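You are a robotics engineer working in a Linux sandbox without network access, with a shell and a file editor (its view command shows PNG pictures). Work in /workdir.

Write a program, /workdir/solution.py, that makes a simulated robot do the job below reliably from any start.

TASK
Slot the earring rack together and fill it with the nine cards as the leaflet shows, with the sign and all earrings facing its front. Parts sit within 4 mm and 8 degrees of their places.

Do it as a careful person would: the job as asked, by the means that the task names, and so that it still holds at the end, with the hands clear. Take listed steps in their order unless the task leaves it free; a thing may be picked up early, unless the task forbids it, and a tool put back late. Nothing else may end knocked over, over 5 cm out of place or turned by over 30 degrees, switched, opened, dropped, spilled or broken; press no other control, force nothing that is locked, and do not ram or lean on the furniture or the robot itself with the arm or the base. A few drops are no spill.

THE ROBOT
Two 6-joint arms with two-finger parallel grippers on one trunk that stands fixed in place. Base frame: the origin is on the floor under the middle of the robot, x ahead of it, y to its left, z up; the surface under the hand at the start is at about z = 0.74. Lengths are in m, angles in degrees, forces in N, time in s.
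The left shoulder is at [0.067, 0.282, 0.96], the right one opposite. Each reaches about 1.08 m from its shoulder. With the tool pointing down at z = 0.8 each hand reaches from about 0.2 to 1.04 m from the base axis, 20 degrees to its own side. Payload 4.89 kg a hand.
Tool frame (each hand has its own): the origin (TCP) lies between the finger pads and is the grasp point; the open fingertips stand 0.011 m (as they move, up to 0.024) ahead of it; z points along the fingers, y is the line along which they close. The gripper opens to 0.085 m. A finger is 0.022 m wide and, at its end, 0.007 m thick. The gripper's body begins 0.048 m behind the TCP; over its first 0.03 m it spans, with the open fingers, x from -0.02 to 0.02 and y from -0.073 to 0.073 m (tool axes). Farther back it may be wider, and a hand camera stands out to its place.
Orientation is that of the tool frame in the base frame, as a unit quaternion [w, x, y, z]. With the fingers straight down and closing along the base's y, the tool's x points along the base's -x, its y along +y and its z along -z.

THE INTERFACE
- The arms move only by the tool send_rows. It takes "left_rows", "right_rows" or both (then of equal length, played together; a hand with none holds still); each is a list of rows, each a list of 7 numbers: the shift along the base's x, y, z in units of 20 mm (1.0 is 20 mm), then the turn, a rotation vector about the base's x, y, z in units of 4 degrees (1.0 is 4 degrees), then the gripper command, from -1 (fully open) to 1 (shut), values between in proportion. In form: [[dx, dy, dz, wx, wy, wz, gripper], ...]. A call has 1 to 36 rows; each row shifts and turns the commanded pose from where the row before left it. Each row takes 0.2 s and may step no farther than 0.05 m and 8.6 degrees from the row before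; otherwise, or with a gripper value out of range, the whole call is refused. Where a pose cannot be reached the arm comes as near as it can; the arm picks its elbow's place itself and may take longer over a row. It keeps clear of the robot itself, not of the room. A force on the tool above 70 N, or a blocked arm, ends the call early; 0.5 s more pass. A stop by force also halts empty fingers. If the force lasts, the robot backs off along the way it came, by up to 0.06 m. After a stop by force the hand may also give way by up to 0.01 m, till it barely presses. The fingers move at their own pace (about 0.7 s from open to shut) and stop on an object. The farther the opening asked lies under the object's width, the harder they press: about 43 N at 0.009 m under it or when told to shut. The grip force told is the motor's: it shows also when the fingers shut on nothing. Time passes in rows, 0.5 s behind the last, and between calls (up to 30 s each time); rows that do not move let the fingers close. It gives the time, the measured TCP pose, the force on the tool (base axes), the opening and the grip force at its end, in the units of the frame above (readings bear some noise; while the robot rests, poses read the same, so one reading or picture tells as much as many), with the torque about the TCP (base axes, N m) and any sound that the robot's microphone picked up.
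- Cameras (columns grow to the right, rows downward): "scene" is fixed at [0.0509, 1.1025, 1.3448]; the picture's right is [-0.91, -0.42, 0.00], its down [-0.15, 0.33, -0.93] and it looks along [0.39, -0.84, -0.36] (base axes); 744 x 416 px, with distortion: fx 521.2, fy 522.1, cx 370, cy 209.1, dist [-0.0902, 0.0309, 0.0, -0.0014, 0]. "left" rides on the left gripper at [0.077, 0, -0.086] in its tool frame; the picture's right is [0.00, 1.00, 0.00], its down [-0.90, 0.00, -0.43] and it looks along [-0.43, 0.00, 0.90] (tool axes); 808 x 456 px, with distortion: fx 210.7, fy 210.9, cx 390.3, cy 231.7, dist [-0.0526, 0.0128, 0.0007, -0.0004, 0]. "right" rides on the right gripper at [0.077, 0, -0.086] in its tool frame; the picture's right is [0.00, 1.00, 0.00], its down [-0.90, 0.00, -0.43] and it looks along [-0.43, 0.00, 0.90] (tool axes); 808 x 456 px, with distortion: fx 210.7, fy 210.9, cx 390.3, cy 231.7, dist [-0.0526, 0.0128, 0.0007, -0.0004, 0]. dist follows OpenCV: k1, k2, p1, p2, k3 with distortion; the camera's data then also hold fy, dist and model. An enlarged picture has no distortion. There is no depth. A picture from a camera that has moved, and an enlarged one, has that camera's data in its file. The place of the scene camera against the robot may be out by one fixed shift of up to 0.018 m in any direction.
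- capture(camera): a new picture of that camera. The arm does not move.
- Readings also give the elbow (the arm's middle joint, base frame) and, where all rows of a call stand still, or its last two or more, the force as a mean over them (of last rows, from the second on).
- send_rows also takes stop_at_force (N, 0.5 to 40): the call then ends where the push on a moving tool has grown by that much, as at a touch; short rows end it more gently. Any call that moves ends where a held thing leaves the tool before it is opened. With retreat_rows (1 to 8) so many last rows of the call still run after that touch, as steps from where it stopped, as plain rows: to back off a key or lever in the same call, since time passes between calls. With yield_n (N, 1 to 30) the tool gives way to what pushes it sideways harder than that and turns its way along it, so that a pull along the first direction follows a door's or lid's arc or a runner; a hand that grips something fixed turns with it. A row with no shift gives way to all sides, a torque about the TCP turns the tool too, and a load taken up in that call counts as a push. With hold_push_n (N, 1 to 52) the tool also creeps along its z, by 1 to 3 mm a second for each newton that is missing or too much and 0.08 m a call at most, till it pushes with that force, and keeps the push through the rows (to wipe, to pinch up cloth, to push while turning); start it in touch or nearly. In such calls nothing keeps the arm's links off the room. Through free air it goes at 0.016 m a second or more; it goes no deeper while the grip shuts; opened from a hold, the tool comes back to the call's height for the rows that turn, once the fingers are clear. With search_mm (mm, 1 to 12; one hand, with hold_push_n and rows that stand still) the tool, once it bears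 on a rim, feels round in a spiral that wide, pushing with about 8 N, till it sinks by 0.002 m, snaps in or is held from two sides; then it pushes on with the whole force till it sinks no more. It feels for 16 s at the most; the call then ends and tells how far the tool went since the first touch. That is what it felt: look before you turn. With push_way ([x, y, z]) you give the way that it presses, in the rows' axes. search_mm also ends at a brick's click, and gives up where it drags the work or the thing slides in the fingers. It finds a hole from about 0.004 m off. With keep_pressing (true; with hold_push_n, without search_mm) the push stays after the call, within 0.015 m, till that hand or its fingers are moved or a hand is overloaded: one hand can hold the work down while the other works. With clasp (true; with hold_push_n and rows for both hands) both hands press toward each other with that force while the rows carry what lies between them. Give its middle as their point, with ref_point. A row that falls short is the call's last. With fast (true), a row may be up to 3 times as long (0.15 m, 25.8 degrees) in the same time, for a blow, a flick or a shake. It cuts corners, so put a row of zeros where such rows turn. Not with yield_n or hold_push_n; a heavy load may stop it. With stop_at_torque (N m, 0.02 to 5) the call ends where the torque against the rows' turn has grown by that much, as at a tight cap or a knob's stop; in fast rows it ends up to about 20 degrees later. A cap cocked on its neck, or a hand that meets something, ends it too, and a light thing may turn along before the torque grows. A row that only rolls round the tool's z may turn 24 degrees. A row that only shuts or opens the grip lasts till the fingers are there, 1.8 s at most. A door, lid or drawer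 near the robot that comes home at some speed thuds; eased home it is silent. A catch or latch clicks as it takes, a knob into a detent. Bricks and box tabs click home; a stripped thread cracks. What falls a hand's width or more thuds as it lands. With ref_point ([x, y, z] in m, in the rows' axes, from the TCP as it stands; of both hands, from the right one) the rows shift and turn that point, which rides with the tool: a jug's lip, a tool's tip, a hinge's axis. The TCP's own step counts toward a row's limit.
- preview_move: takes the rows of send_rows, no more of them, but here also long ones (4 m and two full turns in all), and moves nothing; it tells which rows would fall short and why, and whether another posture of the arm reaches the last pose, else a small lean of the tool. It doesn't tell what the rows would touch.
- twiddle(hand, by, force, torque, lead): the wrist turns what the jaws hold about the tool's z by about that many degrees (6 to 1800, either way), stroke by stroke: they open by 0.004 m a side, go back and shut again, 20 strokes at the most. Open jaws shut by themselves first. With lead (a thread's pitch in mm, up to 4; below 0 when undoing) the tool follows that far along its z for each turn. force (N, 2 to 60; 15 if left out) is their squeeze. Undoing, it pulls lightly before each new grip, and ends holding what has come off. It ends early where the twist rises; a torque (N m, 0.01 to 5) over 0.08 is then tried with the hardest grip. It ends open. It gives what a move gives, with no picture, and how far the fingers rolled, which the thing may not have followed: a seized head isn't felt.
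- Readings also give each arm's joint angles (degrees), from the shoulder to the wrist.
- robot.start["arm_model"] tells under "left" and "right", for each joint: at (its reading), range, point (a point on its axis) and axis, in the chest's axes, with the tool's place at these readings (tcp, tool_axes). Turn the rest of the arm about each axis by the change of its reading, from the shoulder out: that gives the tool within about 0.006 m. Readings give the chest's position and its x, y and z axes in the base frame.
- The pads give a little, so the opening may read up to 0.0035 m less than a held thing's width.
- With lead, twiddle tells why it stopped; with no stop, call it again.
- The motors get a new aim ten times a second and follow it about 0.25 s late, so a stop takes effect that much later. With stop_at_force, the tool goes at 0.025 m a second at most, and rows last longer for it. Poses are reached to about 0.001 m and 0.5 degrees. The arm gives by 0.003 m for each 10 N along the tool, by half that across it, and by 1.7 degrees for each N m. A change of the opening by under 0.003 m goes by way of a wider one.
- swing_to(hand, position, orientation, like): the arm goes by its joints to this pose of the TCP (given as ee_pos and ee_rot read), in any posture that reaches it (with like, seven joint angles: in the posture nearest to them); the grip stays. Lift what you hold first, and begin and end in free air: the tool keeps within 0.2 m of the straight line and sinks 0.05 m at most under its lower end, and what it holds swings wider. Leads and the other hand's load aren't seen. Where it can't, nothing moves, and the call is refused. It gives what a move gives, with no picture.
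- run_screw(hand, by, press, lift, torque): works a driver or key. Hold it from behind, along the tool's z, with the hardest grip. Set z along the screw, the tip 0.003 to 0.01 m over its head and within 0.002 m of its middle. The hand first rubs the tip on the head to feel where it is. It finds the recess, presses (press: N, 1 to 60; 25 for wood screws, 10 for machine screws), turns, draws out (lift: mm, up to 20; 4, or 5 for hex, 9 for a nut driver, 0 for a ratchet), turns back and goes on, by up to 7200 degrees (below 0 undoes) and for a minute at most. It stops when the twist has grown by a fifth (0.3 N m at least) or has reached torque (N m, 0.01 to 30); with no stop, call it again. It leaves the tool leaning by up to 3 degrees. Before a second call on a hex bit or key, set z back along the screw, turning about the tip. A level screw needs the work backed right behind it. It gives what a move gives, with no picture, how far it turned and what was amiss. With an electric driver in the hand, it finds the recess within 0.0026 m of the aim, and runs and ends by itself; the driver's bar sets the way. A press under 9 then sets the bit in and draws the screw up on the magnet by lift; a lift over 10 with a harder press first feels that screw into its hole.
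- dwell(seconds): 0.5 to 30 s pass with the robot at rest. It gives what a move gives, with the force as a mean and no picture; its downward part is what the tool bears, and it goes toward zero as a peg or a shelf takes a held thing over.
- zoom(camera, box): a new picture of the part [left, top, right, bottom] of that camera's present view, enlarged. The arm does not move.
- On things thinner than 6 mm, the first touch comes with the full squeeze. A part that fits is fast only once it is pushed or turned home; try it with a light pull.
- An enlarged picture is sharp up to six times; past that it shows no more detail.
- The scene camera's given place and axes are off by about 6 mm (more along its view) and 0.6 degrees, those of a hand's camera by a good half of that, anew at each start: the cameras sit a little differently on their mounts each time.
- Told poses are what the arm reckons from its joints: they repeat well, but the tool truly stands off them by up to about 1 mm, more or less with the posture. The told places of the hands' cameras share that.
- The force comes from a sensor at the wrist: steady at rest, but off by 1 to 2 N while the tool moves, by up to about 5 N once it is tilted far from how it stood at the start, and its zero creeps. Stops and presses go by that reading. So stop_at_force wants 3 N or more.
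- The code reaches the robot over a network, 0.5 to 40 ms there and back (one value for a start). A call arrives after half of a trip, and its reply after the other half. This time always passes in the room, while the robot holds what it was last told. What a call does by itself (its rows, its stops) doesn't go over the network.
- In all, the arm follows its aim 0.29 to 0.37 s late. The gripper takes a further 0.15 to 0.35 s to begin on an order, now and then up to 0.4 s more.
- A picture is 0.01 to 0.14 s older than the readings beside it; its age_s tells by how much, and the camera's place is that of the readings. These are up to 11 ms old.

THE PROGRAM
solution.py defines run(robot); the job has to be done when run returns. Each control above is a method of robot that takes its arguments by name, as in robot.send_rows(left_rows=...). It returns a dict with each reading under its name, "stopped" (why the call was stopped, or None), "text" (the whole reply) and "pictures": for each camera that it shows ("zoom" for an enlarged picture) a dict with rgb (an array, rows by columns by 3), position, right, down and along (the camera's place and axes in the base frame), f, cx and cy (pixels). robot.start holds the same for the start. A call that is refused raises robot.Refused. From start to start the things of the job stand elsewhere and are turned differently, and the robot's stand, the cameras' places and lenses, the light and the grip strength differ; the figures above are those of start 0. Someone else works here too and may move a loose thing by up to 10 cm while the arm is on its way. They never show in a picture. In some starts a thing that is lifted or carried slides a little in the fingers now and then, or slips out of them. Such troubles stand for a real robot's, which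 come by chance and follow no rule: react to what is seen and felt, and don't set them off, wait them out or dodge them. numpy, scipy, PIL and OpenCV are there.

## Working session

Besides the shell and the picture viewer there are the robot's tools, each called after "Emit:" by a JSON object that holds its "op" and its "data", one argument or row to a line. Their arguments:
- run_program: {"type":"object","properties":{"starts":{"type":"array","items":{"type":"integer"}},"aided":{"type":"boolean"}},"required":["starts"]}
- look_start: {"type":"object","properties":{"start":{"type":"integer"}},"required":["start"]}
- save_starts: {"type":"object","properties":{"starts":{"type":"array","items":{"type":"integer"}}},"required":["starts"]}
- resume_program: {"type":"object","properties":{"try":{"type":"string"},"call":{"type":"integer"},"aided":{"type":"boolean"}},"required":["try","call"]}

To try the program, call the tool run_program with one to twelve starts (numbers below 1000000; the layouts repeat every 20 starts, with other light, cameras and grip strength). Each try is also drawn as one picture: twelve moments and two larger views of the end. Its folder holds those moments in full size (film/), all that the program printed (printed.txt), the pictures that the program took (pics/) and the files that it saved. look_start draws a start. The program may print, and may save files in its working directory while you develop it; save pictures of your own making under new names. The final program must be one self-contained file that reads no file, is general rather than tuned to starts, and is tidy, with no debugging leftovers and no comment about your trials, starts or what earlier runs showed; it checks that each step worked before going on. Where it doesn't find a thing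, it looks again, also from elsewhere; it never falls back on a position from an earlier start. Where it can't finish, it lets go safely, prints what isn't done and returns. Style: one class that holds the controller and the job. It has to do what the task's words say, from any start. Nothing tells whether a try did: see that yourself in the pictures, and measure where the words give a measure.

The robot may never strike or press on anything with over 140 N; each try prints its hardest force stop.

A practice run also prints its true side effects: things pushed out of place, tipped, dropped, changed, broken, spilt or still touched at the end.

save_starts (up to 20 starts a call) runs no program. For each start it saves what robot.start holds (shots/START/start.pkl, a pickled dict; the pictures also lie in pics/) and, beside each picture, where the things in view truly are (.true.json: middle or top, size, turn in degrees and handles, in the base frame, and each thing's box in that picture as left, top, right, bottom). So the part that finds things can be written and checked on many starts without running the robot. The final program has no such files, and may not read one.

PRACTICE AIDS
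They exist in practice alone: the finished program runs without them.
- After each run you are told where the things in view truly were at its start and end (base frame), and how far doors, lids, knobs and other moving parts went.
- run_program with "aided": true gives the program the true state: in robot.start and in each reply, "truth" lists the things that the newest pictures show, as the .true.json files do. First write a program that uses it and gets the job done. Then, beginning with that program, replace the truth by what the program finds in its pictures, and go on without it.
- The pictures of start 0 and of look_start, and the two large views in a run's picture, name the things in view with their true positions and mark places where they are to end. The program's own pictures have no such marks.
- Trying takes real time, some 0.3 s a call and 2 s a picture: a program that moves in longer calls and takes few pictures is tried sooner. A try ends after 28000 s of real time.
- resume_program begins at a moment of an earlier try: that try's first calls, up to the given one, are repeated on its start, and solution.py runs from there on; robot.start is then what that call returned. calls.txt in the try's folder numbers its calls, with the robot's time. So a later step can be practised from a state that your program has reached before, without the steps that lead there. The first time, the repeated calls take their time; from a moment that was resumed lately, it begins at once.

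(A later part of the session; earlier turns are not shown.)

```bash
cd /workdir && cat src/p1_motion.py
```

```text
class RackBuilder:
    """Drives both arms: finds the parts, carries each to its place and checks that it sits there."""

    def __init__(self, robot):
        self.robot = robot
        self.now = robot.start
        self.lens = {hand: robot.start["pictures"][hand] for hand in SIDE}
        self.bias = {hand: np.zeros(3) for hand in SIDE}
        self.mount = {hand: np.eye(4) for hand in SIDE}
        self.lag = {hand: np.zeros(6) for hand in SIDE}
        self.jaws = {hand: OPEN for hand in SIDE}
        self.load = {hand: None for hand in SIDE}
        self.table_colour = {}
        self.corner = corner_shape(930, -560)
        self.lot = np.random.default_rng(0)
        self.things = []
        self.failed = []
        self.base = None
        for hand in SIDE:
            self.note_camera(hand, self.lens[hand])
        self.aim = {hand: self.tool(hand) for hand in SIDE}

    # ------------------------------------------------------------------ arms

    def tool(self, hand):
        """The measured pose of a hand, on the same footing as the told poses of its camera."""
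        w, x, y, z = self.now[hand + "_ee_rot"]
        pose = shift(*(1000 * np.array(self.now[hand + "_ee_pos"]) + self.bias[hand]))
        pose[:3, :3] = Rotation.from_quat([x, y, z, w]).as_matrix()
        return pose

    def opening(self, hand):
        return 1000 * self.now[hand + "_gripper_width"]

    @staticmethod
    def posture(hand, position, direction):
        """How the arm stands for a tool that points along direction: its wrist's joints, from the shoulder."""
        centre = position - 242 * direction - SHOULDER[hand]
        azimuth = np.arctan2(centre[1], centre[0]) + SIDE[hand] * np.arcsin(134 / max(np.hypot(*centre[:2]), 135))
        outward = np.array([np.cos(azimuth), np.sin(azimuth), 0])
        inward = SIDE[hand] * np.array([outward[1], -outward[0], 0])
        axis = SIDE[hand] * np.cross(inward, direction)
        centre = centre - 134 * inward
        joint = centre - 100 * unit(axis)
        return SimpleNamespace(centre=centre, joint=joint, axis=axis, inward=inward, span=np.linalg.norm(joint))

    def arm_shape(self, hand, pose):
        """Boxes round the links of the arm whose hand is at this pose."""
        arm = self.posture(hand, pose[:3, 3], pose[:3, 2])
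        along = (UPPER_ARM ** 2 - FOREARM ** 2 + arm.span ** 2) / (2 * arm.span)
        aside = SIDE[hand] * np.cross(arm.inward, unit(arm.joint)) * np.sqrt(max(UPPER_ARM ** 2 - along ** 2, 0))
        elbow = along * unit(arm.joint) + aside
        starts = np.array([np.zeros(3), elbow, elbow, arm.joint, arm.joint])
        ends = np.array([elbow, elbow + unit(arm.joint - elbow), arm.joint, arm.joint + [0, 0, 1], arm.centre])
        offsets, widths, radii = np.array([(138, 62, 62), (38, 100, 62), (7, 50, 50), (38, 96, 48), (134, 48, 50)]).T
        ways, across = unit(ends - starts), np.tile(arm.inward, (5, 1))
        return SimpleNamespace(edges=np.zeros((0, 4, 3)), axes=np.stack([ways, across, np.cross(ways, across)], axis=1),
                               centres=SHOULDER[hand] + (starts + ends) / 2 + offsets[:, None] * across,
                               halves=np.c_[np.linalg.norm(ends - starts, axis=1) / 2 + radii, widths, radii])

    def roll(self, hand, pose):
        """The angle of the last joint at this pose."""
        axis = self.posture(hand, pose[:3, 3], pose[:3, 2]).axis
        return np.degrees(np.arctan2(axis @ pose[:3, 1], -axis @ pose[:3, 0]))

    def reaches(self, hand, pose, stretch=803):
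        """Whether the arm gets to this pose, away from the limits of its length and its wrist."""
        arm = self.posture(hand, pose[:3, 3], pose[:3, 2])
        return 190 < arm.span < stretch and np.linalg.norm(arm.axis) > 0.4 and abs(self.roll(hand, pose)) < 168

    def between(self, hand, start, end, speed):
        """Poses a row apart on a straight way that starts and ends gently and keeps the last joint in range."""
        rolls = self.roll(hand, start), self.roll(hand, end)

        def at(share):
            position = start[:3, 3] + share * (end[:3, 3] - start[:3, 3])
            z = unit(start[:3, 2] + share * (end[:3, 2] - start[:3, 2]))
            x = -unit(self.posture(hand, position, z).axis)
            pose = shift(*position)
            pose[:3, :3] = np.c_[x, np.cross(z, x), z]
            return pose @ turn(z=rolls[0] + share * (rolls[1] - rolls[0]))

        coarse = [at(share) for share in np.linspace(0, 1, 13)]
        angle = 12 * max(np.linalg.norm(to_six(inv(a) @ b)[3:]) for a, b in zip(coarse, coarse[1:]))
        count = int(np.ceil(1.5 * max(np.linalg.norm(end[:3, 3] - start[:3, 3]) / speed, angle / 8, 0.1)))
        return [at(share * share * (3 - 2 * share)) for share in np.arange(1, count + 1) / count]

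    def play(self, hand, poses, **options):
        """Sends the hand through these poses; tells whether it went all the way."""
        grip = float(np.clip(1 - 2 * self.jaws[hand] / OPEN, -1, 1))
        for first in range(0, len(poses), 36):
            rows = []
            for pose in poses[first:first + 36]:
                last, self.aim[hand] = self.aim[hand], pose
                rows.append([*((pose - last)[:3, 3] / 20).tolist(), *(to_six(pose @ inv(last))[3:] / 4).tolist(), grip])
            self.now = self.robot.send_rows(**{hand + "_rows": rows}, **options)
            miss = to_six(inv(self.aim[hand]) @ self.tool(hand))
            halted = self.now["stopped"] or (first + 36 >= len(poses) and np.abs(miss).max() > 7)
            if halted:
                self.aim[hand], self.lag[hand] = self.tool(hand), np.zeros(6)
            self.check_loads()
            if halted:
                return False
        self.lag[hand] += (1.0 if len(poses) > 12 else 0.5) * (miss - self.lag[hand])
        return True

    def holds(self, hand, grasp):
        """Whether the fingers are still kept apart by what they have shut on."""
        return self.opening(hand) > grasp.shut + 0.35 * (grasp.width - grasp.shut)

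    def check_loads(self):
        """Notices a part that has left the fingers."""
        for hand, part in self.load.items():
            if part is not None and not self.holds(hand, part.grasp):
                part.pose, part.astray, self.load[hand] = self.tool(hand) @ part.held, True, None
                self.set_jaws(hand, part.grasp.opening)
                raise Setback("the %s slipped out of the fingers" % part.name)

    def move(self, hand, *stations, speed=45.0, rest=2, **options):
        """Moves straight from station to station (speed in mm a row); tells whether it went all the way."""
        poses = []
        for station in stations:
            poses += self.between(hand, poses[-1] if poses else self.aim[hand], station, speed)
        return self.play(hand, poses + poses[-1:] * rest, **options)

    def follow(self, hand, poses, **options):
        """Like play, for a way on which nothing should stop the hand."""
        if not self.play(hand, poses, **options):
            raise Setback("the %s hand was held up" % hand)

    def go(self, hand, goal, speed=45.0):
        self.follow(hand, self.between(hand, self.aim[hand], goal, speed))

    def set_jaws(self, hand, opening):
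        self.jaws[hand] = opening
        self.play(hand, [self.aim[hand]])

    def corrected(self, hand, goal):
        """The aim that brings the measured pose to goal, as far as their difference has lasted over the last moves."""
        return goal @ to_pose(-self.lag[hand])

    # ------------------------------------------------------------------ free ways

    def obstacles(self, *ignored):
        """All that stands on the table, as pairs of a model and its pose."""
        return [(thing.model, thing.pose) for thing in self.things
                if all(thing is not other for other in (*ignored, *self.load.values()))]

    def scenery(self, *ignored):
        """One model of the table, the walls and all that stands there."""
        return joined([(self.corner, shift()), *self.obstacles(*ignored)])

    def outline(self, hand):
        """The hand with what it holds."""
        part = self.load[hand]
        if part is None:
            return hand_shape(self.jaws[hand])
        return joined([(hand_shape(part.grasp.width), shift()), (part.model, part.held)])

    def swept(self, hand, poses, outline):
        """An arm and its hand's outline at all these poses."""
        return joined([(outline, pose) for pose in poses] + [(self.arm_shape(hand, pose), shift()) for pose in poses])

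    def room(self, hand, poses, outline, scenery):
        """The least clearance of an arm over these poses; none at all where it cannot follow them."""
        if not all(self.reaches(hand, pose, 816) for pose in poses):
            return -np.inf
        return gap(self.swept(hand, poses, outline), scenery)

    def keep_out(self, hand, pose=None):
        """The space round an arm, as it stands or with its hand at pose, that the other one leaves free."""
        pose = self.aim[hand] if pose is None else pose
        space = self.swept(hand, [pose, shift(z=-45) @ pose], self.outline(hand))
        space.halves += 12
        return space

    def climb(self, hand, pose, outline, scenery):
        """Poses a row apart that lead up from pose, drawing in where the arm gets short or the room tight."""
        margin = min(self.room(hand, [pose], outline, scenery) - 0.3, 6)
        inward = np.degrees(np.arctan2(*(SHOULDER[hand] - pose[:3, 3])[1::-1]))
        steps = [np.array([0, 0, 15])] + [carry(turn(z=inward + swing), step) for step in ([6, 0, 15], [13, 0, 12], [18, 0, 4])
                                          for swing in (0, 35, -35, 70, -70)]
        poses = [pose]
        while poses[-1][2, 3] < 1190:
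            stretch = max(self.posture(hand, poses[-1][:3, 3], pose[:3, 2]).span, 803)
            trials = ([shift(*(share * step)) @ poses[-1] for share in (0.5, 1)] for step in steps)
            way = next((way for way in trials if self.reaches(hand, way[1], stretch)
                        and self.room(hand, way, outline, scenery) > margin), None)
            if way is None:
                break
            poses.append(way[1])
        return poses

    def route(self, hand, start, goal, outline, scenery):
        """Poses a row apart along the lowest free way up, across and down again; None if there is none."""
        ascents = [self.climb(hand, pose, outline, scenery) for pose in (start, goal)]
        for margin, height in itertools.product((18, 7), np.arange(min(start[2, 3], goal[2, 3]), 1220, 30)):
            up, down = (poses[:1 + sum(pose[2, 3] < height for pose in poses)] for poses in ascents)
            if self.room(hand, [up[-1], *self.between(hand, up[-1], down[-1], 24)], outline, scenery) > margin:
                return up + self.between(hand, up[-1], down[-1], 2.5 * margin) + down[::-1] + [goal]
        return None

    def accessible(self, hand, goal, outline):
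        """Whether a hand can come to goal while the other one is parked."""
        other = self.keep_out(OTHER[hand], self.parking(OTHER[hand]))
        return (self.room(hand, [goal], outline, other) > 20
                and self.route(hand, self.parking(hand), goal, outline, joined([(self.scenery(), shift()), (other, shift())])))

    def pass_by(self, hand, goal):
        """Takes a hand to goal by a free way past the other arm, feeling along where it is tight; tells whether there is one."""
        if np.allclose(self.aim[hand], goal):
            return True
        outline, other = self.outline(hand), self.keep_out(OTHER[hand])
        if self.room(hand, [goal], outline, other) < 20:
            return False
        scenery = joined([(self.scenery(), shift()), (other, shift())])
        poses = self.route(hand, self.aim[hand], goal, outline, scenery) or []
        for tight, stretch in itertools.groupby(poses, lambda pose: self.room(hand, [pose], outline, scenery) < 7):
            self.follow(hand, list(stretch), **{"stop_at_force": 10} if tight else {})
        return bool(poses)

    def make_way(self, hand, goal):
        """Takes a hand to goal, if need be after the arms have withdrawn; tells whether there is a way."""
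        for idle in (OTHER[hand], hand, OTHER[hand]):
            if self.pass_by(hand, goal):
                return True
            self.pass_by(idle, self.parking(idle))
        return self.pass_by(hand, goal)

    def travel(self, hand, goal):
        if not self.make_way(hand, goal):
            raise Setback("the %s hand has no free way" % hand)

    @staticmethod
    def parking(hand):
        return pointing(350, 350 * SIDE[hand], 1100)

    def park(self, hand):
        self.travel(hand, self.parking(hand))

    # ------------------------------------------------------------------ cameras

    @staticmethod
    def camera_pose(picture):
        pose = shift(*(1000 * np.asarray(picture["position"])))
        axes = np.c_[picture["right"], picture["down"], picture["along"]]
        pose[:3, :3] = Rotation.from_matrix(axes).as_matrix()
        return pose

    def note_camera(self, hand, picture):
        """Learns by how much a hand's told pose differs from the one that its camera's told pose implies."""
        self.bias[hand] += (self.camera_pose(picture) @ inv(CAMERA) - self.tool(hand))[:3, 3]

    def picture(self, hand, points=None, margin=8):
        """An enlarged picture of the hand's camera that takes in these points, or all that the hand leaves free."""
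        lens = self.lens[hand]
        height, width = lens["rgb"].shape[:2]
        low, high = np.array([0.11 * width, 0]), np.array([0.86 * width, 0.75 * height])
        if points is not None:
            seen = carry(inv(self.tool(hand) @ CAMERA @ self.mount[hand]), points)
            seen[:, 2] = np.maximum(seen[:, 2], 0.3 * np.linalg.norm(seen[:, :2], axis=1) + 1)
            matrix = np.array([[lens["f"], 0, lens["cx"]], [0, lens["fy"], lens["cy"]], [0, 0, 1]])
            pixels = cv2.projectPoints(seen, np.zeros(3), np.zeros(3), matrix, lens["dist"])[0][:, 0]
            low = np.clip(pixels.min(axis=0) - margin, 0, [width - 20, height - 20])
            high = np.clip(pixels.max(axis=0) + margin, low + 20, [width, height])
        size = np.array([width, height]) * max(*((high - low) / [width, height]), 1 / 6)
        low = np.clip((low + high - size) / 2, 0, [width, height] - size)
        zoomed = self.robot.zoom(camera=hand, box=[int(v) for v in (*low, *(low + size))])["pictures"]["zoom"]
        self.note_camera(hand, zoomed)
        return self.prepared(hand, zoomed, {side: (self.tool(side), self.opening(side)) for side in SIDE})

    def prepared(self, hand, picture, hands):
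        """A view: a picture with its slopes, its colours, its camera's pose and the hands that may hide things in it."""
        smooth = cv2.GaussianBlur(np.sqrt(picture["rgb"].astype(np.float32) + 8), (0, 0), 0.8)
        slopes = [cv2.Sobel(smooth, cv2.CV_32F, *order, scale=0.125) for order in ((1, 0), (0, 1))]
        red, green, blue = np.log(cv2.GaussianBlur(picture["rgb"].astype(np.float32), (0, 0), 0.7) + 6).transpose(2, 0, 1)
        told = self.camera_pose(picture)
        outlines = joined([(hand_shape(opening, side != hand), tool) for side, (tool, opening) in hands.items()]
                          + [(self.arm_shape(OTHER[hand], hands[OTHER[hand]][0]), shift())])
        outlines.halves += [0.7, 0, 1.5]
        return SimpleNamespace(hand=hand, rgb=picture["rgb"], slopes=slopes, f=picture["f"], told=told, hands=outlines,
                               tools={side: tool for side, (tool, _) in hands.items()},
                               colours=np.dstack([red - blue, green - (red + blue) / 2, green]),
                               centre=np.array([picture["cx"], picture["cy"]]),
                               grain=max(float(np.median(np.linalg.norm(slopes[0], axis=2))), 0.015))

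    def eye(self, view):
        """The calibrated pose of a view's camera."""
        return view.told @ self.mount[view.hand]

    def project(self, view, points):
        """Pixels and depths of points."""
        seen = carry(inv(self.eye(view)), points)
        return view.centre + view.f * seen[..., :2] / np.maximum(seen[..., 2:], 1.0), seen[..., 2]

    def free_run(self, view, points, screens):
        """The share of the way from the camera to each point at which a hand or a screen (model, pose) is met."""
        eye, boxes = self.eye(view)[:3, 3], joined([(view.hands, shift()), *screens])
        eyes = np.einsum("bkl,bl->bk", boxes.axes, eye - boxes.centres)
        rays = ((points - eye) @ boxes.axes.reshape(-1, 3).T).reshape(-1, len(eyes), 3) + 1e-9
        first, second = (0.1 - boxes.halves - eyes) / rays, (boxes.halves - 0.1 - eyes) / rays
        enter, leave = np.minimum(first, second).max(axis=2), np.maximum(first, second).min(axis=2)
        return np.where((enter < leave) & (leave > 0), enter, np.inf).min(axis=1)

    def in_sight(self, view, points, screens=()):
        """Which points lie in the picture with neither a hand nor one of the screens before them."""
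        pixels, depths = self.project(view, points)
        clear = (depths > 20) & np.all((pixels > 4) & (pixels < np.array(view.rgb.shape[1::-1]) - 5), axis=1)
        clear[clear] = self.free_run(view, points[clear], screens) >= 1
        return clear

    def depth_image(self, view, screens):
        """For each pixel, the depth of the nearest hand or screen."""
        height, width = view.rgb.shape[:2]
        pixels = np.dstack(np.meshgrid(np.arange(2, width, 4), np.arange(2, height, 4)))
        rays = np.dstack([(pixels - view.centre) / view.f, np.ones(pixels.shape[:2])])
        depths = np.float32([self.free_run(view, carry(self.eye(view), row), screens) for row in rays])
        return cv2.resize(depths, (width, height), interpolation=cv2.INTER_NEAREST)

    # ------------------------------------------------------------------ fitting models to pictures

    def edge_samples(self, view, model, pose, frame, screens, span):
        """Along the visible edges: the edge strength across each, and how a move of frame shifts it (pixels)."""
        ends = carry(pose, model.edges[:, :2])
        eye = self.eye(view)[:3, 3]
        facing = np.einsum("ikj,ij->ik", model.edges[:, 2:] @ pose[:3, :3].T, unit(eye - ends.mean(axis=1)))
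        ends = ends[facing.max(axis=1) > 0.02]
        ways = ends[:, 1] - ends[:, 0]
        rays = ends.mean(axis=1) - eye
        lengths = view.f * np.linalg.norm(np.cross(ways, unit(rays)), axis=1) / np.linalg.norm(rays, axis=1)
        counts = np.where(lengths < 5, 0, np.clip(np.sqrt(lengths * 0.9), 1, 60)).astype(int)
        edge = np.repeat(np.arange(len(ends)), counts)
        shares = (np.arange(len(edge)) - np.repeat(np.cumsum(counts) - counts, counts) + 1) / (counts[edge] + 1)
        points = ends[edge, 0] + shares[:, None] * ways[edge]
        clear = self.in_sight(view, points, [(model, pose), *screens])
        points, ways = points[clear], unit(ways[edge[clear]])
        if not len(points):
            return np.zeros((0, 2 * span + 1)), np.zeros((0, 6))
        pixels = self.project(view, points)[0]
        along = unit(self.project(view, points + 0.1 * ways)[0] - pixels)
        across = along[:, ::-1] * [-1, 1]
        moves = [*frame[:3, :3].T, *(np.radians(np.cross(axis, points - frame[:3, 3])) for axis in frame[:3, :3].T)]
        rates = np.stack([np.sum((self.project(view, points + 0.01 * move)[0] - pixels) * across, axis=1) / 0.01
                          for move in moves], axis=1)
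        line = pixels[:, None] + np.arange(-span, span + 1)[:, None] * across[:, None]
        slope_u, slope_v = (sum(cv2.remap(slope, (line + k * along[:, None]).astype(np.float32), None, cv2.INTER_LINEAR)
                                for k in (-2, 0, 2)) / 3 for slope in view.slopes)
        normal, tangent = (np.linalg.norm(slope_u * way[:, 0, None, None] + slope_v * way[:, 1, None, None], axis=2)
                           for way in (across, along))
        return np.maximum(normal - 0.7 * tangent, 0) / view.grain, rates

    def sweep(self, views, model, pose, frame, screens, ranges):
        """The move of frame, within these ranges of its six freedoms, that lays the model best on the pictures' edges."""
        free = np.flatnonzero(ranges)
        ranges = np.asarray(ranges, float)[free]
        trials = np.array(list(itertools.product(np.linspace(-1, 1, {1: 61, 2: 41}.get(len(free), 25)), repeat=len(free))))
        scores = np.zeros(len(trials))
        for view in views:
            rates = self.edge_samples(view, model, pose, frame, screens, 1)[1][:, free] * ranges
            if not len(rates):
                continue
            widest = np.abs(rates).sum(axis=1)
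            span = int(min(widest.max(), 250)) + 2
            strength = self.edge_samples(view, model, pose, frame, screens, span)[0]
            blur = max(float(np.median(widest)) / 30, 0.7)
            peak = cv2.dilate(strength, np.ones((1, 2 * int(blur) + 1))) >= cv2.dilate(strength, np.ones((1, 2 * int(blur) + 3)))
            evidence = cv2.dilate(strength / (strength + 5), np.ones((1, 2 * int(blur) + 1))) * peak
            evidence = cv2.GaussianBlur(evidence, (2 * int(3 * blur) + 1, 1), blur).astype(np.float32)
            for chunk in range(0, len(rates), 200):
                places = np.clip(np.rint(rates[chunk:chunk + 200] @ trials.T).astype(int) + span, 0, 2 * span)
                scores += np.take_along_axis(evidence[chunk:chunk + 200], places, axis=1).sum(axis=0)
        best = np.zeros(6)
        best[free] = trials[np.argmax(scores * (1 - 0.01 * np.sum(trials ** 2, axis=1)))] * ranges
        return best

    def fit(self, views, model, pose, spread, search=None, screens=(), frame=None):
        """Fits a model to pictures. Spread and search are in the six freedoms of frame (by default the model's)."""
        frame = pose if frame is None else frame
        local, moved = inv(frame) @ pose, np.zeros(6)
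        if search is not None:
            for share in (1.0, 0.2):
                moved += self.sweep(views, model, frame @ to_pose(moved) @ local, frame @ to_pose(moved), screens,
                                    share * np.array(search))
        prior = 1 / np.square(spread)
        for window in (2.5, 2.0, 1.5, 1.2, 1.0, 1.0):
            now = frame @ to_pose(moved)
            samples = [self.edge_samples(view, model, now @ local, now, screens, 7) for view in views]
            strength, rates = (np.concatenate(column) for column in zip(*samples))
            inner, offsets = strength[:, 1:-1], np.arange(-6, 7)
            peaks = (inner > strength[:, :-2]) & (inner >= strength[:, 2:]) & (inner > 2)
            merit = peaks * inner / (inner + 5) * np.exp(-0.5 * (offsets / (1.5 * window)) ** 2)
            rows, best = np.arange(len(merit)), merit.argmax(axis=1)
            before, top, after = (strength[rows, best + k] for k in range(3))
            gaps = offsets[best] + 0.5 * (after - before) / np.maximum(2 * top - before - after, 1e-6)
            trust = peaks[rows, best] * top / (top + 5)
            step = np.zeros(6)
            for _ in range(4):
                weights = trust / (1 + ((gaps - rates @ step) / (0.6 * window)) ** 2) ** 2 / 0.7 ** 2
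                information = rates.T @ (weights[:, None] * rates)
                step = np.linalg.solve(information + np.diag(prior), rates.T @ (weights * gaps) - prior * moved)
            moved = to_six(to_pose(moved) @ to_pose(step))
        matched = (trust > 0.35) & (np.abs(gaps - rates @ step) < 1.3)
        return SimpleNamespace(pose=frame @ to_pose(moved) @ local, moved=moved, information=information,
                               match=matched.sum() / max(len(matched), 12), samples=len(matched))

    def fit_warily(self, views, model, pose, spread, searches, screens, frame, reach=0):
        """Like fit with the first of these searches, but it takes what a later one finds if that is clearly better.

        The last ones go, within reach, along the frame's x: the way in which a part's long edges tell nothing.
        """
        def attempt(search, slide=0):
            slid = frame @ shift(slide)
            fit = self.fit(views, model, slid @ inv(frame) @ pose, spread, search, screens, slid)
            fit.moved[0] += slide
            return fit

        best = attempt(searches[0])
        slides = [((13, spread[1], 0, 0, 0, 0), side * slide) for slide in np.arange(18, reach, 20) for side in (1, -1)]
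        for tries in [[(search, 0)] for search in searches[1:]] + [slides]:
            if best.match < 0.88:
                best = max([best, *itertools.starmap(attempt, tries)], key=lambda fit: fit.match + 0.07 * (fit is best))
        return best
```

```bash
cd /workdir && cat src/p2_find.py
```

```text
    # ------------------------------------------------------------------ finding things by their colours

    def colours_at(self, views, points, screens=()):
        """The colours, against the table's, that these points show in these pictures."""
        found = []
        for view in views:
            columns, rows = np.rint(self.project(view, points[self.in_sight(view, points, screens)])[0]).astype(int).T
            found.append(view.colours[rows, columns] - self.table_colour[view.hand])
        return np.concatenate(found)

    def note_table(self, views):
        """Takes the table's colour from the cooler half of what one hand's pictures show of it."""
        hand = views[0].hand
        self.table_colour[hand] = np.zeros(3, np.float32)
        found = self.colours_at(views, grid(range(400, 900, 10), range(-400, 300, 10), [TABLE]))
        self.table_colour[hand] = np.median(found[found[:, 0] < np.percentile(found[:, 0], 70)], axis=0)

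    def wall(self, views, lines):
        """Of these lines on the table, from near to far, a point of the one along which it meets a wall."""
        shades = [self.colours_at(views, line)[:, 2] for line in lines]
        profile = np.array([np.median(shade) if len(shade) > 5 else np.nan for shade in shades])
        crease = np.nan_to_num(np.minimum(profile[:-8], profile[8:]) - profile[4:-4])
        return lines[3 + crease.argmax() if crease.max() > 0.1 else 0][0]

    def tint_images(self, view, tints):
        """How well each pixel fits each colour, and last where the hand leaves the view free."""
        free = np.isinf(self.depth_image(view, self.loads(view))).astype(np.float32)
        colours = view.colours - self.table_colour[view.hand]
        images = []
        for tint in tints:
            low, high = np.array(TINTS[tint], np.float32).T
            inside = np.minimum(colours - low, high - colours) / np.float32([0.1, 0.04, 0.3])
            images.append(np.clip(inside.min(axis=2) + 0.5, 0, 1) * free)
        return [*images, free]

    def candidates(self, views, thing, centre, radius, yaws, count):
        """The likeliest poses of a thing with all that stands in it, within a square on the table, by their colours."""
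        cell, group = 4.0, self.group(thing)
        rest = shift(z=thing.pose[2, 3]) @ inv(upright(thing.pose)) @ thing.pose
        probes = [(tint, weight / sum(other.kind == member.kind for other in group),
                   carry(rest @ inv(thing.pose) @ member.pose, points))
                  for member in group for tint, weight, points in PROBES[member.kind] if member is thing or weight > 0]
        border = int(max(np.linalg.norm(points[:, :2], axis=1).max() for _, _, points in probes) / cell) + 2
        size = 2 * int(radius / cell) + 1
        corner = np.array(centre[:2]) - cell * (size // 2)
        tints = sorted({tint for tint, _, _ in probes})
        images = [self.tint_images(view, tints) for view in views]
        maps = {}
        for z in {round(z) for _, _, points in probes for z in points[:, 2]}:
            plane = np.array([[cell, 0, corner[0] - cell * border], [0, cell, corner[1] - cell * border], [0, 0, z], [0, 0, 1]])
            total = 0
            for view, layers in zip(views, images):
                lens = np.array([[view.f, 0, view.centre[0]], [0, view.f, view.centre[1]], [0, 0, 1]])
                warp = lens @ (inv(self.eye(view)) @ plane)[:3]
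                cells = np.arange(size + 2 * border)
                ahead = warp[2, 0] * cells + warp[2, 1] * cells[:, None] + warp[2, 2] > 30
                flags = cv2.INTER_LINEAR | cv2.WARP_INVERSE_MAP
                total += ahead * np.float32([cv2.warpPerspective(layer, warp, ahead.shape, flags=flags) for layer in layers])
            maps[z] = dict(zip(tints, total[:-1] / (total[-1] + 0.1)))
        best, best_yaw = np.full((size, size), -9, np.float32), np.zeros((size, size))
        for yaw in yaws:
            score = np.zeros((size, size), np.float32)
            for tint, weight, points in probes:
                for x, y, z in carry(turn(z=yaw), points):
                    column, row = border + round(x / cell), border + round(y / cell)
                    score += weight / len(points) * maps[round(z)][tint][row:row + size, column:column + size]
            best_yaw[score > best] = yaw
            best = np.maximum(best, score)
        places = corner + cell * np.dstack(np.meshgrid(np.arange(size), np.arange(size)))
        half = np.abs(carry(rest, corners(thing.model))[:, :2]).max(axis=0)
        found = []
        while len(found) < count and best.max() > 0.4:
            peak = np.unravel_index(best.argmax(), best.shape)
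            pose = shift(*places[peak]) @ turn(z=best_yaw[peak])
            found.append(pose @ rest)
            offsets = np.abs((places - places[peak]) @ pose[:2, :2])
            alike = np.abs((best_yaw - best_yaw[peak] + 90) % 180 - 90) < 20
            best[np.all(offsets < half + 8, axis=2) | alike & np.all(offsets < 2 * half, axis=2)] = -9
        return found

    def support(self, views, model, pose):
        """The share of a model's edges that the pictures show, each one with some leeway for its camera's error."""
        fits = [self.fit([view], model, pose, (6, 6, 6, 0.05, 0.05, 1), (11, 11, 10, 0, 0, 0), frame=upright(pose))
                for view in views]
        return sum(fit.match * fit.samples for fit in fits) / (sum(fit.samples for fit in fits) + 1)

    def search(self, views, thing, centre, radius, yaws, count=1):
        """Up to count poses for a thing: found by its colours, and borne out by its edges."""
        model, found = self.group_model(thing), []
        poses = [self.fit(views, model, pose, (6, 6, 0.3, 0.05, 0.05, 3), (9, 9, 0, 0, 0, 5), frame=upright(pose)).pose
                 for pose in self.candidates(views, thing, centre, radius, yaws, count + 1)]
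        for support, pose in sorted(((self.support(views, model, pose), pose) for pose in poses), key=lambda pair: -pair[0]):
            if support > 0.62 and all(np.linalg.norm((pose - other)[:3, 3]) > 20 for other in found):
                found.append(pose)
        return found[:count]

    # ------------------------------------------------------------------ finding a part that may lie in any way

    def clues(self, view, part):
        """What a picture shows of a part: the distances to edges that nothing else explains, by direction, and to its colours."""
        screens = self.obstacles(part)
        slopes = [np.int16(np.clip(30 * slope / view.grain, -20000, 20000)) for slope in view.slopes]
        edges = cv2.Canny(*slopes, 120, 220, L2gradient=True) > 0
        known = np.zeros(edges.shape, np.uint8)
        points = along_edges(joined(screens), 20000)[0]
        columns, rows = np.rint(self.project(view, points[self.in_sight(view, points, screens)])[0]).astype(int).T
        known[rows, columns] = 1
        scale = view.f / (self.eye(view)[2, 3] - TABLE)
        depth = self.depth_image(view, screens)
        edges &= (cv2.dilate(known, np.ones((2 * int(scale) + 3,) * 2)) == 0) & (depth > 120)
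        leaflet = [screen for screen in screens if screen[0] is MODELS["leaflet"]]
        edges &= np.isinf(depth) | (depth < self.depth_image(view, leaflet))
        slope_u, slope_v = view.slopes
        doubled = np.arctan2(np.sum(-2 * slope_u * slope_v, axis=2), np.sum(slope_v ** 2 - slope_u ** 2, axis=2))
        masks = [~edges | (np.cos(doubled - 2 * np.pi * k / DIRECTIONS) < np.cos(0.6)) for k in range(DIRECTIONS)]
        tinted = self.tint_images(view, [part.name if part.kind == "card" else "any wood"])[0] > 0.4
        masks.append(~tinted & ~vivid(view.colours - self.table_colour[view.hand]))
        distances = [cv2.distanceTransform(mask.astype(np.uint8), cv2.DIST_L2, 3) / scale for mask in masks]
        return SimpleNamespace(view=view, depth=depth, distances=distances, scale=scale)

    def likeness(self, clue, model, poses, slack):
        """How well a model at each of these poses lies on a picture's new edges, within slack, and on its own colours."""
        near = [np.maximum(1 - distance / slack, 0) for distance in clue.distances]
        layers = [layer - cv2.blur(layer, (int(8 * slack * clue.scale) | 1,) * 2) for layer in near[:-1]] + [2 * near[-1] - 2]
        layers, depth = (np.pad(images, ((0, 0), (1, 1), (1, 1))) for images in (np.float32(layers), clue.depth[None]))
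        points, ways = along_edges(model, int(10 + 70 / slack))
        points = np.r_[points, within_boxes(model, 8)]
        view, scores = clue.view, []
        for some in np.array_split(poses, len(poses) // 4000 + 1):
            chunk = np.float32(inv(self.eye(view))[:3]) @ some
            x, y, z = chunk.transpose(1, 0, 2) @ np.float32(np.c_[points, np.ones(len(points))].T)
            dx, dy, dz = chunk[..., :3].transpose(1, 0, 2) @ np.float32(ways.T)
            x, y, count = x / np.maximum(z, 1), y / np.maximum(z, 1), len(ways)
            layer = np.full(x.shape, DIRECTIONS)
            angles = np.arctan2(dy - y[:, :count] * dz, dx - x[:, :count] * dz)
            layer[:, :count] = np.rint(angles * (DIRECTIONS / np.pi)).astype(int) % DIRECTIONS
            columns, rows = (np.clip(np.float32(view.f) * a + np.float32(centre + 1.5), 0, size - 1).astype(int)
                             for a, centre, size in zip((x, y), view.centre, depth.shape[:0:-1]))
            evidence = np.where(z < depth[0, rows, columns] + slack, layers[layer, rows, columns], -0.008 * slack)
            scores.append(evidence[:, :count].mean(axis=1) + evidence[:, count:].mean(axis=1))
        return np.concatenate(scores)

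    def hunt(self, views, part, centre, radius, guesses):
        """The likeliest poses of a part round a place, with their scores: many are drawn by lot, the good ones improved."""
        lot, count = self.lot, 400000
        clues = [self.clues(view, part) for view in views]
        pivot, half = shift(*middle(part.model)), extent(part.model)
        model = joined([(part.model, inv(pivot))])
        poses = np.tile(np.eye(4, dtype=np.float32), (count, 1, 1))
        for chunk in np.split(poses, 20):
            leans = np.c_[lot.uniform(-180, 180, len(chunk)), np.maximum(lot.uniform(-50, 90, len(chunk)), 0)]
            sides = lot.choice(CUBE_TURNS, len(chunk))[:, :3, :3]
            chunk[:, :3, :3] = Rotation.from_euler("ZX", leans, degrees=True).as_matrix() @ sides
        poses[:, :2, 3] = centre[:2] + lot.uniform(-radius, radius, (count, 2))
        poses[:, 2, 3] = TABLE + np.abs(poses[:, 2, :3]) @ half + lot.choice([4, 4, 24, 110], count) * lot.uniform(0, 1, count)
        poses[:200] = lot.choice(guesses, 200) @ pivot
        levers = np.sqrt(np.sum(half ** 2) - half ** 2)
        for slack, kept, tries in ((10, count, 1), (8, 8000, 16), (6, 3000, 30), (4.5, 1000, 60),
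                                   (3.5, 400, 80), (2.5, 200, 120), (2, 100, 150)):
            steps = np.tile(np.eye(4, dtype=np.float32), (tries, 1, 1))
            spread = slack * np.linspace(0, 1, tries)[:, None] * lot.normal(size=(tries, 6))
            steps[:, :3, 3], steps[:, :3, :3] = 0.7 * spread[:, :3], Rotation.from_rotvec(spread[:, 3:] / levers).as_matrix()
            trials = (poses[:kept, None] @ steps).reshape(-1, 4, 4)
            trials[:, 2, 3] = np.maximum(trials[:, 2, 3], TABLE - 2 + np.abs(trials[:, 2, :3]) @ half)
            scores = sum(self.likeness(clue, model, trials, slack) for clue in clues).reshape(-1, tries) / len(views)
            order = np.argsort(-scores.max(axis=1))
            poses, scores = trials[order * tries + scores.argmax(axis=1)[order]], scores.max(axis=1)[order]
        apart = [k for k in range(len(poses)) if np.all(np.linalg.norm(poses[:k, :3, 3] - poses[k, :3, 3], axis=1) > 3)]
        return [(to_pose(to_six(poses[k])) @ inv(pivot), scores[k]) for k in apart[:6]]

    def facing(self, views, part, pose):
        """From 1 if the colours of a part's front show where this pose puts them to -1 if not; 0 if they are hidden."""
        kind = KINDS[part.kind]
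        if kind.marks is None:
            return 1
        found = self.colours_at(views, carry(pose, kind.marks), [(part.model, pose), *self.obstacles(part)])
        return np.sum(2 * kind.test(found) - 1) / max(len(found), 10)

    def best_turn(self, views, part, pose, former, trust):
        """Of the ways to turn a part over within its outline, the one that edges, colours and its former pose bear out best."""
        pivot, half = shift(*middle(part.model)), extent(part.model)
        turns = [pose @ pivot @ way @ inv(pivot) for way in CUBE_TURNS if np.allclose(np.abs(way[:3, :3]) @ half, half, atol=1)]
        fits = [self.fit(views, part.model, turned, (1, 1, 1, 2, 2, 2), None, self.obstacles(part), pose @ pivot)
                for turned in turns]
        most = max(fit.samples for fit in fits) + 1
        merits = [(fit.match - 0.4) * fit.samples / most + 0.3 * self.facing(views, part, fit.pose)
                  + trust * np.sum(fit.pose[:3, :3] * former[:3, :3]) for fit in fits]
        self.note("TURNS", np.array(merits), np.array([fit.match for fit in fits]))
        return fits[int(np.argmax(merits))]
```

```bash
cd /workdir && cat src/p3_stock.py
```

```text
    # ------------------------------------------------------------------ what is on the table

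    def add(self, kind, pose, host=None):
        """Enters a thing in the list. It is astray while its pose is unknown, and sure when it is known which way round it is."""
        thing = SimpleNamespace(kind=kind, name=kind, model=MODELS[kind], pose=pose, host=host,
                                grasp=None, held=None, origin=None, seat=None, astray=False, sure=True, trail=[])
        self.things.append(thing)
        return thing

    def group(self, thing):
        """A thing with all that stands in it."""
        return [thing, *(other for other in self.things if other.host is thing)]

    def group_model(self, thing):
        return joined([(member.model, inv(thing.pose) @ member.pose) for member in self.group(thing)])

    def shift_group(self, thing, pose):
        motion = pose @ inv(thing.pose)
        for member in self.group(thing):
            member.pose = motion @ member.pose

    def loads(self, view):
        """What the hands hold in this picture, as pairs of a model and its pose."""
        return [(part.model, view.tools[hand] @ part.held) for hand, part in self.load.items() if part is not None]

    def refit(self, views, thing, spread, *searches, reach=0):
        """Brings the pose of a thing, and of all that stands in it, up to date; tells whether it was seen."""
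        screens = self.obstacles(*self.group(thing)) + self.loads(views[0])
        fit = self.fit_warily(views, self.group_model(thing), thing.pose, spread, searches, screens, upright(thing.pose), reach)
        seen = fit.match > 0.45 and fit.samples > 4 * np.abs(fit.moved).max()
        if seen:
            self.shift_group(thing, fit.pose)
        return seen

    def namesakes(self, thing):
        """The other things of the same kind whose places are known."""
        return [other for other in self.things if other.kind == thing.kind and not other.astray
                and all(other is not some for some in (thing, *self.load.values()))]

    def spot(self, views, thing):
        """Searches pictures for a thing that has been moved; tells whether it was found."""
        centre, others = thing.pose[:3, 3], self.namesakes(thing)
        poses = self.search(views, thing, centre, 140, heading(thing.pose) + np.arange(-60, 61, 3), 1 + len(others))
        poses = [pose for pose in poses if all(np.linalg.norm((pose - other.pose)[:3, 3]) > 20 for other in others)]
        if poses:
            self.shift_group(thing, min(poses, key=lambda pose: np.linalg.norm(pose[:3, 3] - centre)))
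        return bool(poses)

    def survey(self, stations):
        """Pictures from well above the table, by each hand from its own side."""
        views = []
        for hand, side in SIDE.items():
            for x, y, yaw, tilt in stations:
                self.travel(hand, pointing(x, side * y, 1080, side * yaw, tilt))
                views.append(self.picture(hand))
            self.park(hand)
        return views

    @staticmethod
    def looking(target, yaw, tilt, distance):
        """The pose of a hand whose camera looks at a point from this side and this far."""
        pose = pointing(0, 0, 0, yaw, tilt)
        return shift(*(target - distance * (pose @ turn(y=-19))[:3, 2] - (pose @ CAMERA)[:3, 3])) @ pose

    def vantage(self, hand, target, yaw, tilt, distance):
        """Brings the hand's camera to look at a point from this side, or tells that it cannot."""
        for scale in (1.0, 1.15, 1.3, 1.5):
            goal = self.looking(target, yaw, tilt, scale * distance)
            if self.reaches(hand, goal) and self.room(hand, [goal], self.outline(hand), self.scenery()) > 20:
                return self.make_way(hand, goal)
        return False

    def views_round(self, target, radius):
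        """Pictures of a place from above and from all sides, by the nearer hand or else by the other."""
        views = []
        for hand in sorted(SIDE, key=lambda hand: -SIDE[hand] * target[1]):
            for yaw, tilt in ((0, 15), (-90, 15), (0, -19), (0, -50), (90, -50), (90, 15), (45, 15), (-45, 15)):
                if len(views) < 5 and self.vantage(hand, target, SIDE[hand] * yaw, tilt, 190 + radius):
                    views.append(self.picture(hand, target + radius * grid((-1, 1), (-1, 1), (-0.3, 0.3))))
        if not views:
            raise Setback("no hand can look at the place")
        self.catch_up(views)
        return views

    def catch_up(self, views):
        """Brings the poses of all that these pictures take in up to date, also of what has been knocked aside."""
        for thing in self.things:
            if thing.host is None and not thing.astray and thing.kind != "leaflet":
                seen = self.refit(views, thing, (3, 3, 0.7, 0.1, 0.1, 1.5), (5, 5, 0, 0, 0, 2), (16, 16, 0, 0, 0, 6))
                sightings = sum(self.in_sight(view, thing.pose[None, :3, 3])[0] for view in views)
                if not seen and sightings > 2 and thing.origin is None:
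                    self.spot(views, thing)

    def take_stock(self):
        """Finds everything on the table, looking from more places as long as something is missing."""
        views = self.survey([(540, 250, 0, 0), (780, 250, 0, 5), (650, 100, 90, 0)])
        for hand in SIDE:
            self.note_table([view for view in views if view.hand == hand])
        ahead = self.wall(views, [grid([x], range(0, 400, 10), [TABLE]) for x in range(930, 1300, 5)])[0]
        right = self.wall(views, [grid(range(350, 720, 10), [y], [TABLE]) for y in range(-545, -850, -5)])[1]
        self.corner = corner_shape(ahead, right)
        missing = {}
        for kind, (count, height, part, places) in STOCK.items():
            missing[kind] = [self.add(kind, shift(z=TABLE + height)) for _ in range(count)]
            for place in places:
                self.add(part, shift(z=TABLE + height) @ shift(*place), missing[kind][0])
        for stations in ([], [(430, 120, 0, 0), (660, 60, 0, 10)], [(620, 330, -60, 0), (760, 150, 50, 5)]):
            views += self.survey(stations) if missing else []
            for kind, things in list(missing.items()):
                yaws = range(0, 360 if kind in ("panel holder", "leaflet") else 180, 3)
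                poses = self.search(views, things[0], (700, -30), 520, yaws, len(things))
                if len(poses) == len(things):
                    for thing, pose in zip(missing.pop(kind), poses):
                        self.shift_group(thing, pose)
        if missing:
            raise Setback("not found: " + ", ".join(missing))
        self.base = self.things[0]
        for hand in SIDE:
            self.calibrate(hand)
        for thing in self.things:
            if thing.host is None and thing.kind not in ("base", "leaflet"):
                self.refit(views, thing, (6, 6, 0.3, 0.05, 0.05, 3), (9, 9, 0, 0, 0, 3), reach=30)
        self.read_sign()
        self.read_cards()

    def find_again(self, hand, thing):
        """Looks from above, and from more and more sides, for a thing that has been moved."""
        views, centre = [], thing.pose[:3, 3]
        for swing in (0, 60, -60, 120, -120):
            if self.vantage(hand, centre, swing - SIDE[hand] * 15, 0 if swing else 10, 400):
                views.append(self.picture(hand, centre + rectangle(230, 230, 0)))
                if self.spot(views, thing):
                    return
        raise Setback("the %s was not found again" % thing.name)

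    def locate(self, part, seats):
        """Finds a part that has gone astray: in its holder or a seat, round where it was lost, or anywhere on the table."""
        pivot, (holder, home) = shift(*middle(part.model)), part.origin
        lost, size = np.r_[(part.pose @ pivot)[:2, 3], TABLE + 35], np.linalg.norm(extent(part.model))
        quarters = sorted(grid((480, 800), (-300, 170), lost[2:]), key=lambda quarter: np.linalg.norm(quarter - lost))
        finds = []
        for centre, radius in [(lost, 75), (lost, 150), (lost, 260), *((quarter, 250) for quarter in quarters)]:
            views, screens = self.views_round(centre, radius + 0.7 * size), self.obstacles(part)
            rests = [holder.pose @ home] * (holder is not part) + [self.base.pose @ seat for seat in seats]
            found = [(score, self.fit(views, part.model, pose, (3, 3, 3, 4, 4, 4), None, screens, pose @ pivot))
                     for pose, score in self.hunt(views, part, centre, radius, [part.pose, *rests])]
            found += [(0.35, self.fit(views, part.model, pose, (1, 1, 2, 3, 2, 1), None, screens, pose))
                      for pose in rests if self.facing(views, part, pose) > 0.3]
            for score, fit in found:
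                known = any(np.linalg.norm(((fit.pose - other.pose) @ pivot)[:3, 3]) < 7 for other in self.namesakes(part))
                merit = score + fit.match * fit.samples / (fit.samples + 30)
                finds.append((merit if fit.match > 0.55 and not known else 0, fit, views))
            merit, fit, views = max(finds, key=lambda find: find[0])
            self.note("HUNT", part.name, [(round(float(a), 2), round(float(b.match), 2), (b.pose @ pivot)[:3, 3].round()) for a, b in sorted(found, key=lambda p: -p[0] - p[1].match)[:3]], merit)
            if merit > (0.88 if radius < 200 else 0.72):
                break
        else:
            raise Setback("the %s was not found again" % part.name)
        part.pose, part.astray = self.best_turn(views, part, fit.pose, part.pose, 0.002).pose, False
        self.settle(views, part)
        part.sure = part.pose[2, 2] > 0.97 and self.facing(views, part, part.pose) > 0.3
        at_home = holder is not part and np.linalg.norm((part.pose - holder.pose @ home)[:3, 3]) < 12
        part.host = holder if at_home and part.sure else None
        self.note("LOCATE", part.name, (part.pose @ pivot)[:3, 3], "y", part.pose[:3, 1], "z", part.pose[:3, 2], part.sure, part.host is not None)

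    def settle(self, views, part):
        """Makes the pose of a part that lies flat on the table or on a holder exactly level."""
        pivot = shift(*middle(part.model))
        up = max(part.pose[:3, :3].T * np.sign(part.pose[2, :3])[:, None], key=lambda axis: axis[2])
        level = shift(*(part.pose @ pivot)[:3, 3]) @ turn(*np.degrees(np.cross(up, [0, 0, 1])))
        level = level @ shift(*-(part.pose @ pivot)[:3, 3]) @ part.pose
        height = min(carry(level, corners(part.model))[:, 2].min() - TABLE - np.array([0, 16]), key=abs)
        if up[2] > np.cos(np.radians(min(6, 150 / extent(part.model).max()))) and abs(height) < 3.5:
            part.pose = shift(z=-height) @ level
            self.refit(views, part, (3, 3, 0.01, 0.01, 0.01, 3), None)

    def front_first(self, views, pose):
        """The base's pose, turned so that its brass plate lies at the front."""
        strip = grid(range(-24, 25, 4), [-72], [12])
        plain = np.median(self.colours_at(views, carry(pose, strip + [0, 40, 0])), axis=0)
        poses = [pose, pose @ turn(z=180)]
        contrasts = [np.linalg.norm((self.colours_at(views, carry(p, np.r_[strip - [0, 2, 0], strip + [0, 2, 0]])) - plain)
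                                    * [1, 3, 1], axis=1).mean() for p in poses]
        return poses[int(np.argmax(contrasts))]

    def calibrate(self, hand):
        """Finds how the hand's camera sits on its mount, from pictures of the base taken from several sides."""
        for _ in range(3):
            views = []
            for yaw, tilt in ((0, 0), (0, -25), (90, -25), (90, 5), (-90, 5), (-90, -25), (0, 25), (45, 10), (-45, 10)):
                if len(views) < 6 and self.vantage(hand, self.base.pose[:3, 3], SIDE[hand] * yaw, tilt, 320):
                    views.append(self.picture(hand, carry(self.base.pose, corners(BASE)), 12))
            agreeing = [self.solve_mount(hand, views, search) for search in ((18, 18, 14, 0, 0, 0), (9, 9, 9, 0, 0, 0), None)]
            if agreeing[-1] >= max(len(views) - 1, 4):
                self.base.pose = self.front_first(views, self.base.pose)
                return
            self.find_again(hand, self.base)
        raise Setback("the camera of the %s hand could not be calibrated" % hand)

    def solve_mount(self, hand, views, search):
        """Sets the camera's mount and the base's pose so that these pictures agree; tells how many of them do."""
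        sightings = []
        for view in views:
            fit = self.fit([view], BASE, self.base.pose, (8, 8, 8, 1, 1, 3), search, self.obstacles(self.base))
            scatter = 4 * np.linalg.inv(fit.information + 1e-3 * np.eye(6)) + np.diag([0.4] * 3 + [0.04] * 3) ** 2
            if fit.match > 0.5:
                sightings.append((view.told, inv(self.eye(view)) @ fit.pose, np.linalg.cholesky(np.linalg.inv(scatter)).T))

        def base_at(x):
            return shift(x[6], x[7], TABLE + 6 + x[8]) @ turn(z=x[9])

        def residuals(x):
            misses = [weight @ to_six(inv(told @ to_pose(x[:6]) @ seen) @ base_at(x)) for told, seen, weight in sightings]
            return np.concatenate([x[:3] / 5, x[3:6] / 0.35, x[8:9], *misses])

        if len(sightings) < 3:
            return 0
        start = np.r_[to_six(self.mount[hand]), self.base.pose[:2, 3], 0, heading(self.base.pose)]
        solution = least_squares(residuals, start, loss="soft_l1", f_scale=1.5)
        self.mount[hand], self.base.pose = to_pose(solution.x[:6]), base_at(solution.x)
        return int(np.sum(np.abs(solution.fun[7:]).reshape(-1, 6).max(axis=1) < 4))

    def face_view(self, thing, tilt, distance):
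        """A picture of a holder with its parts from the side nearer to the robot, which becomes its front."""
        if thing.pose[:2, 1] @ thing.pose[:2, 3] < 0:
            for member in self.group(thing):
                member.pose = member.pose @ turn(z=180)
        for swing in (0, 20, -20):
            for hand in sorted(SIDE, key=lambda hand: -SIDE[hand] * thing.pose[1, 3]):
                if self.vantage(hand, thing.pose[:3, 3] + [0, 0, 30], heading(thing.pose) + 90 + swing, tilt, distance):
                    view = self.picture(hand, carry(thing.pose, corners(self.group_model(thing))))
                    if self.refit([view], thing, (4, 4, 0.3, 0.05, 0.05, 2), (6, 6, 0, 0, 0, 3)):
                        return view
                    self.find_again(hand, thing)
                    break
        raise Setback("the %s could not be seen" % thing.name)

    def read_sign(self):
        """Tells the sign's green front from its plain back."""
        sign = next(thing for thing in self.things if thing.kind == "sign")
        view = self.face_view(sign.host, 25, 260)
        if self.facing([view], sign, sign.pose) < 0:
            sign.pose = sign.pose @ turn(z=180)

    def read_cards(self):
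        """Tells the cards' colours, and on which side their earrings hang."""
        cards = [thing for thing in self.things if thing.kind == "card"]
        view = self.face_view(cards[0].host, 14, 240)
        plain = []
        for card in cards:
            top = self.colours_at([view], carry(card.pose, grid(range(-18, 19, 3), [-1], (52, 55, 58))))
            plain.append(np.median(top, axis=0))
            drops = self.colours_at([view], carry(card.pose, grid((-11, -10, -9, 9, 10, 11), [-4], range(24, 32))))
            if np.percentile(np.linalg.norm((drops - plain[-1]) * [1, 2, 0], axis=1), 70) < 0.4:
                card.pose = card.pose @ turn(z=180)
            card.pose = card.pose @ SAG
        self.refit([view], cards[0].host, (3, 3, 0.3, 0.05, 0.05, 1), (3, 3, 0, 0, 0, 0))
        order = sorted(range(9), key=lambda k: plain[k][2] + plain[k][0])
        order[3:] = sorted(order[3:], key=lambda k: plain[k][0])
        for rank, k in enumerate(order):
            cards[k].name = ("black", "white", "brown")[rank // 3] + " card"
```

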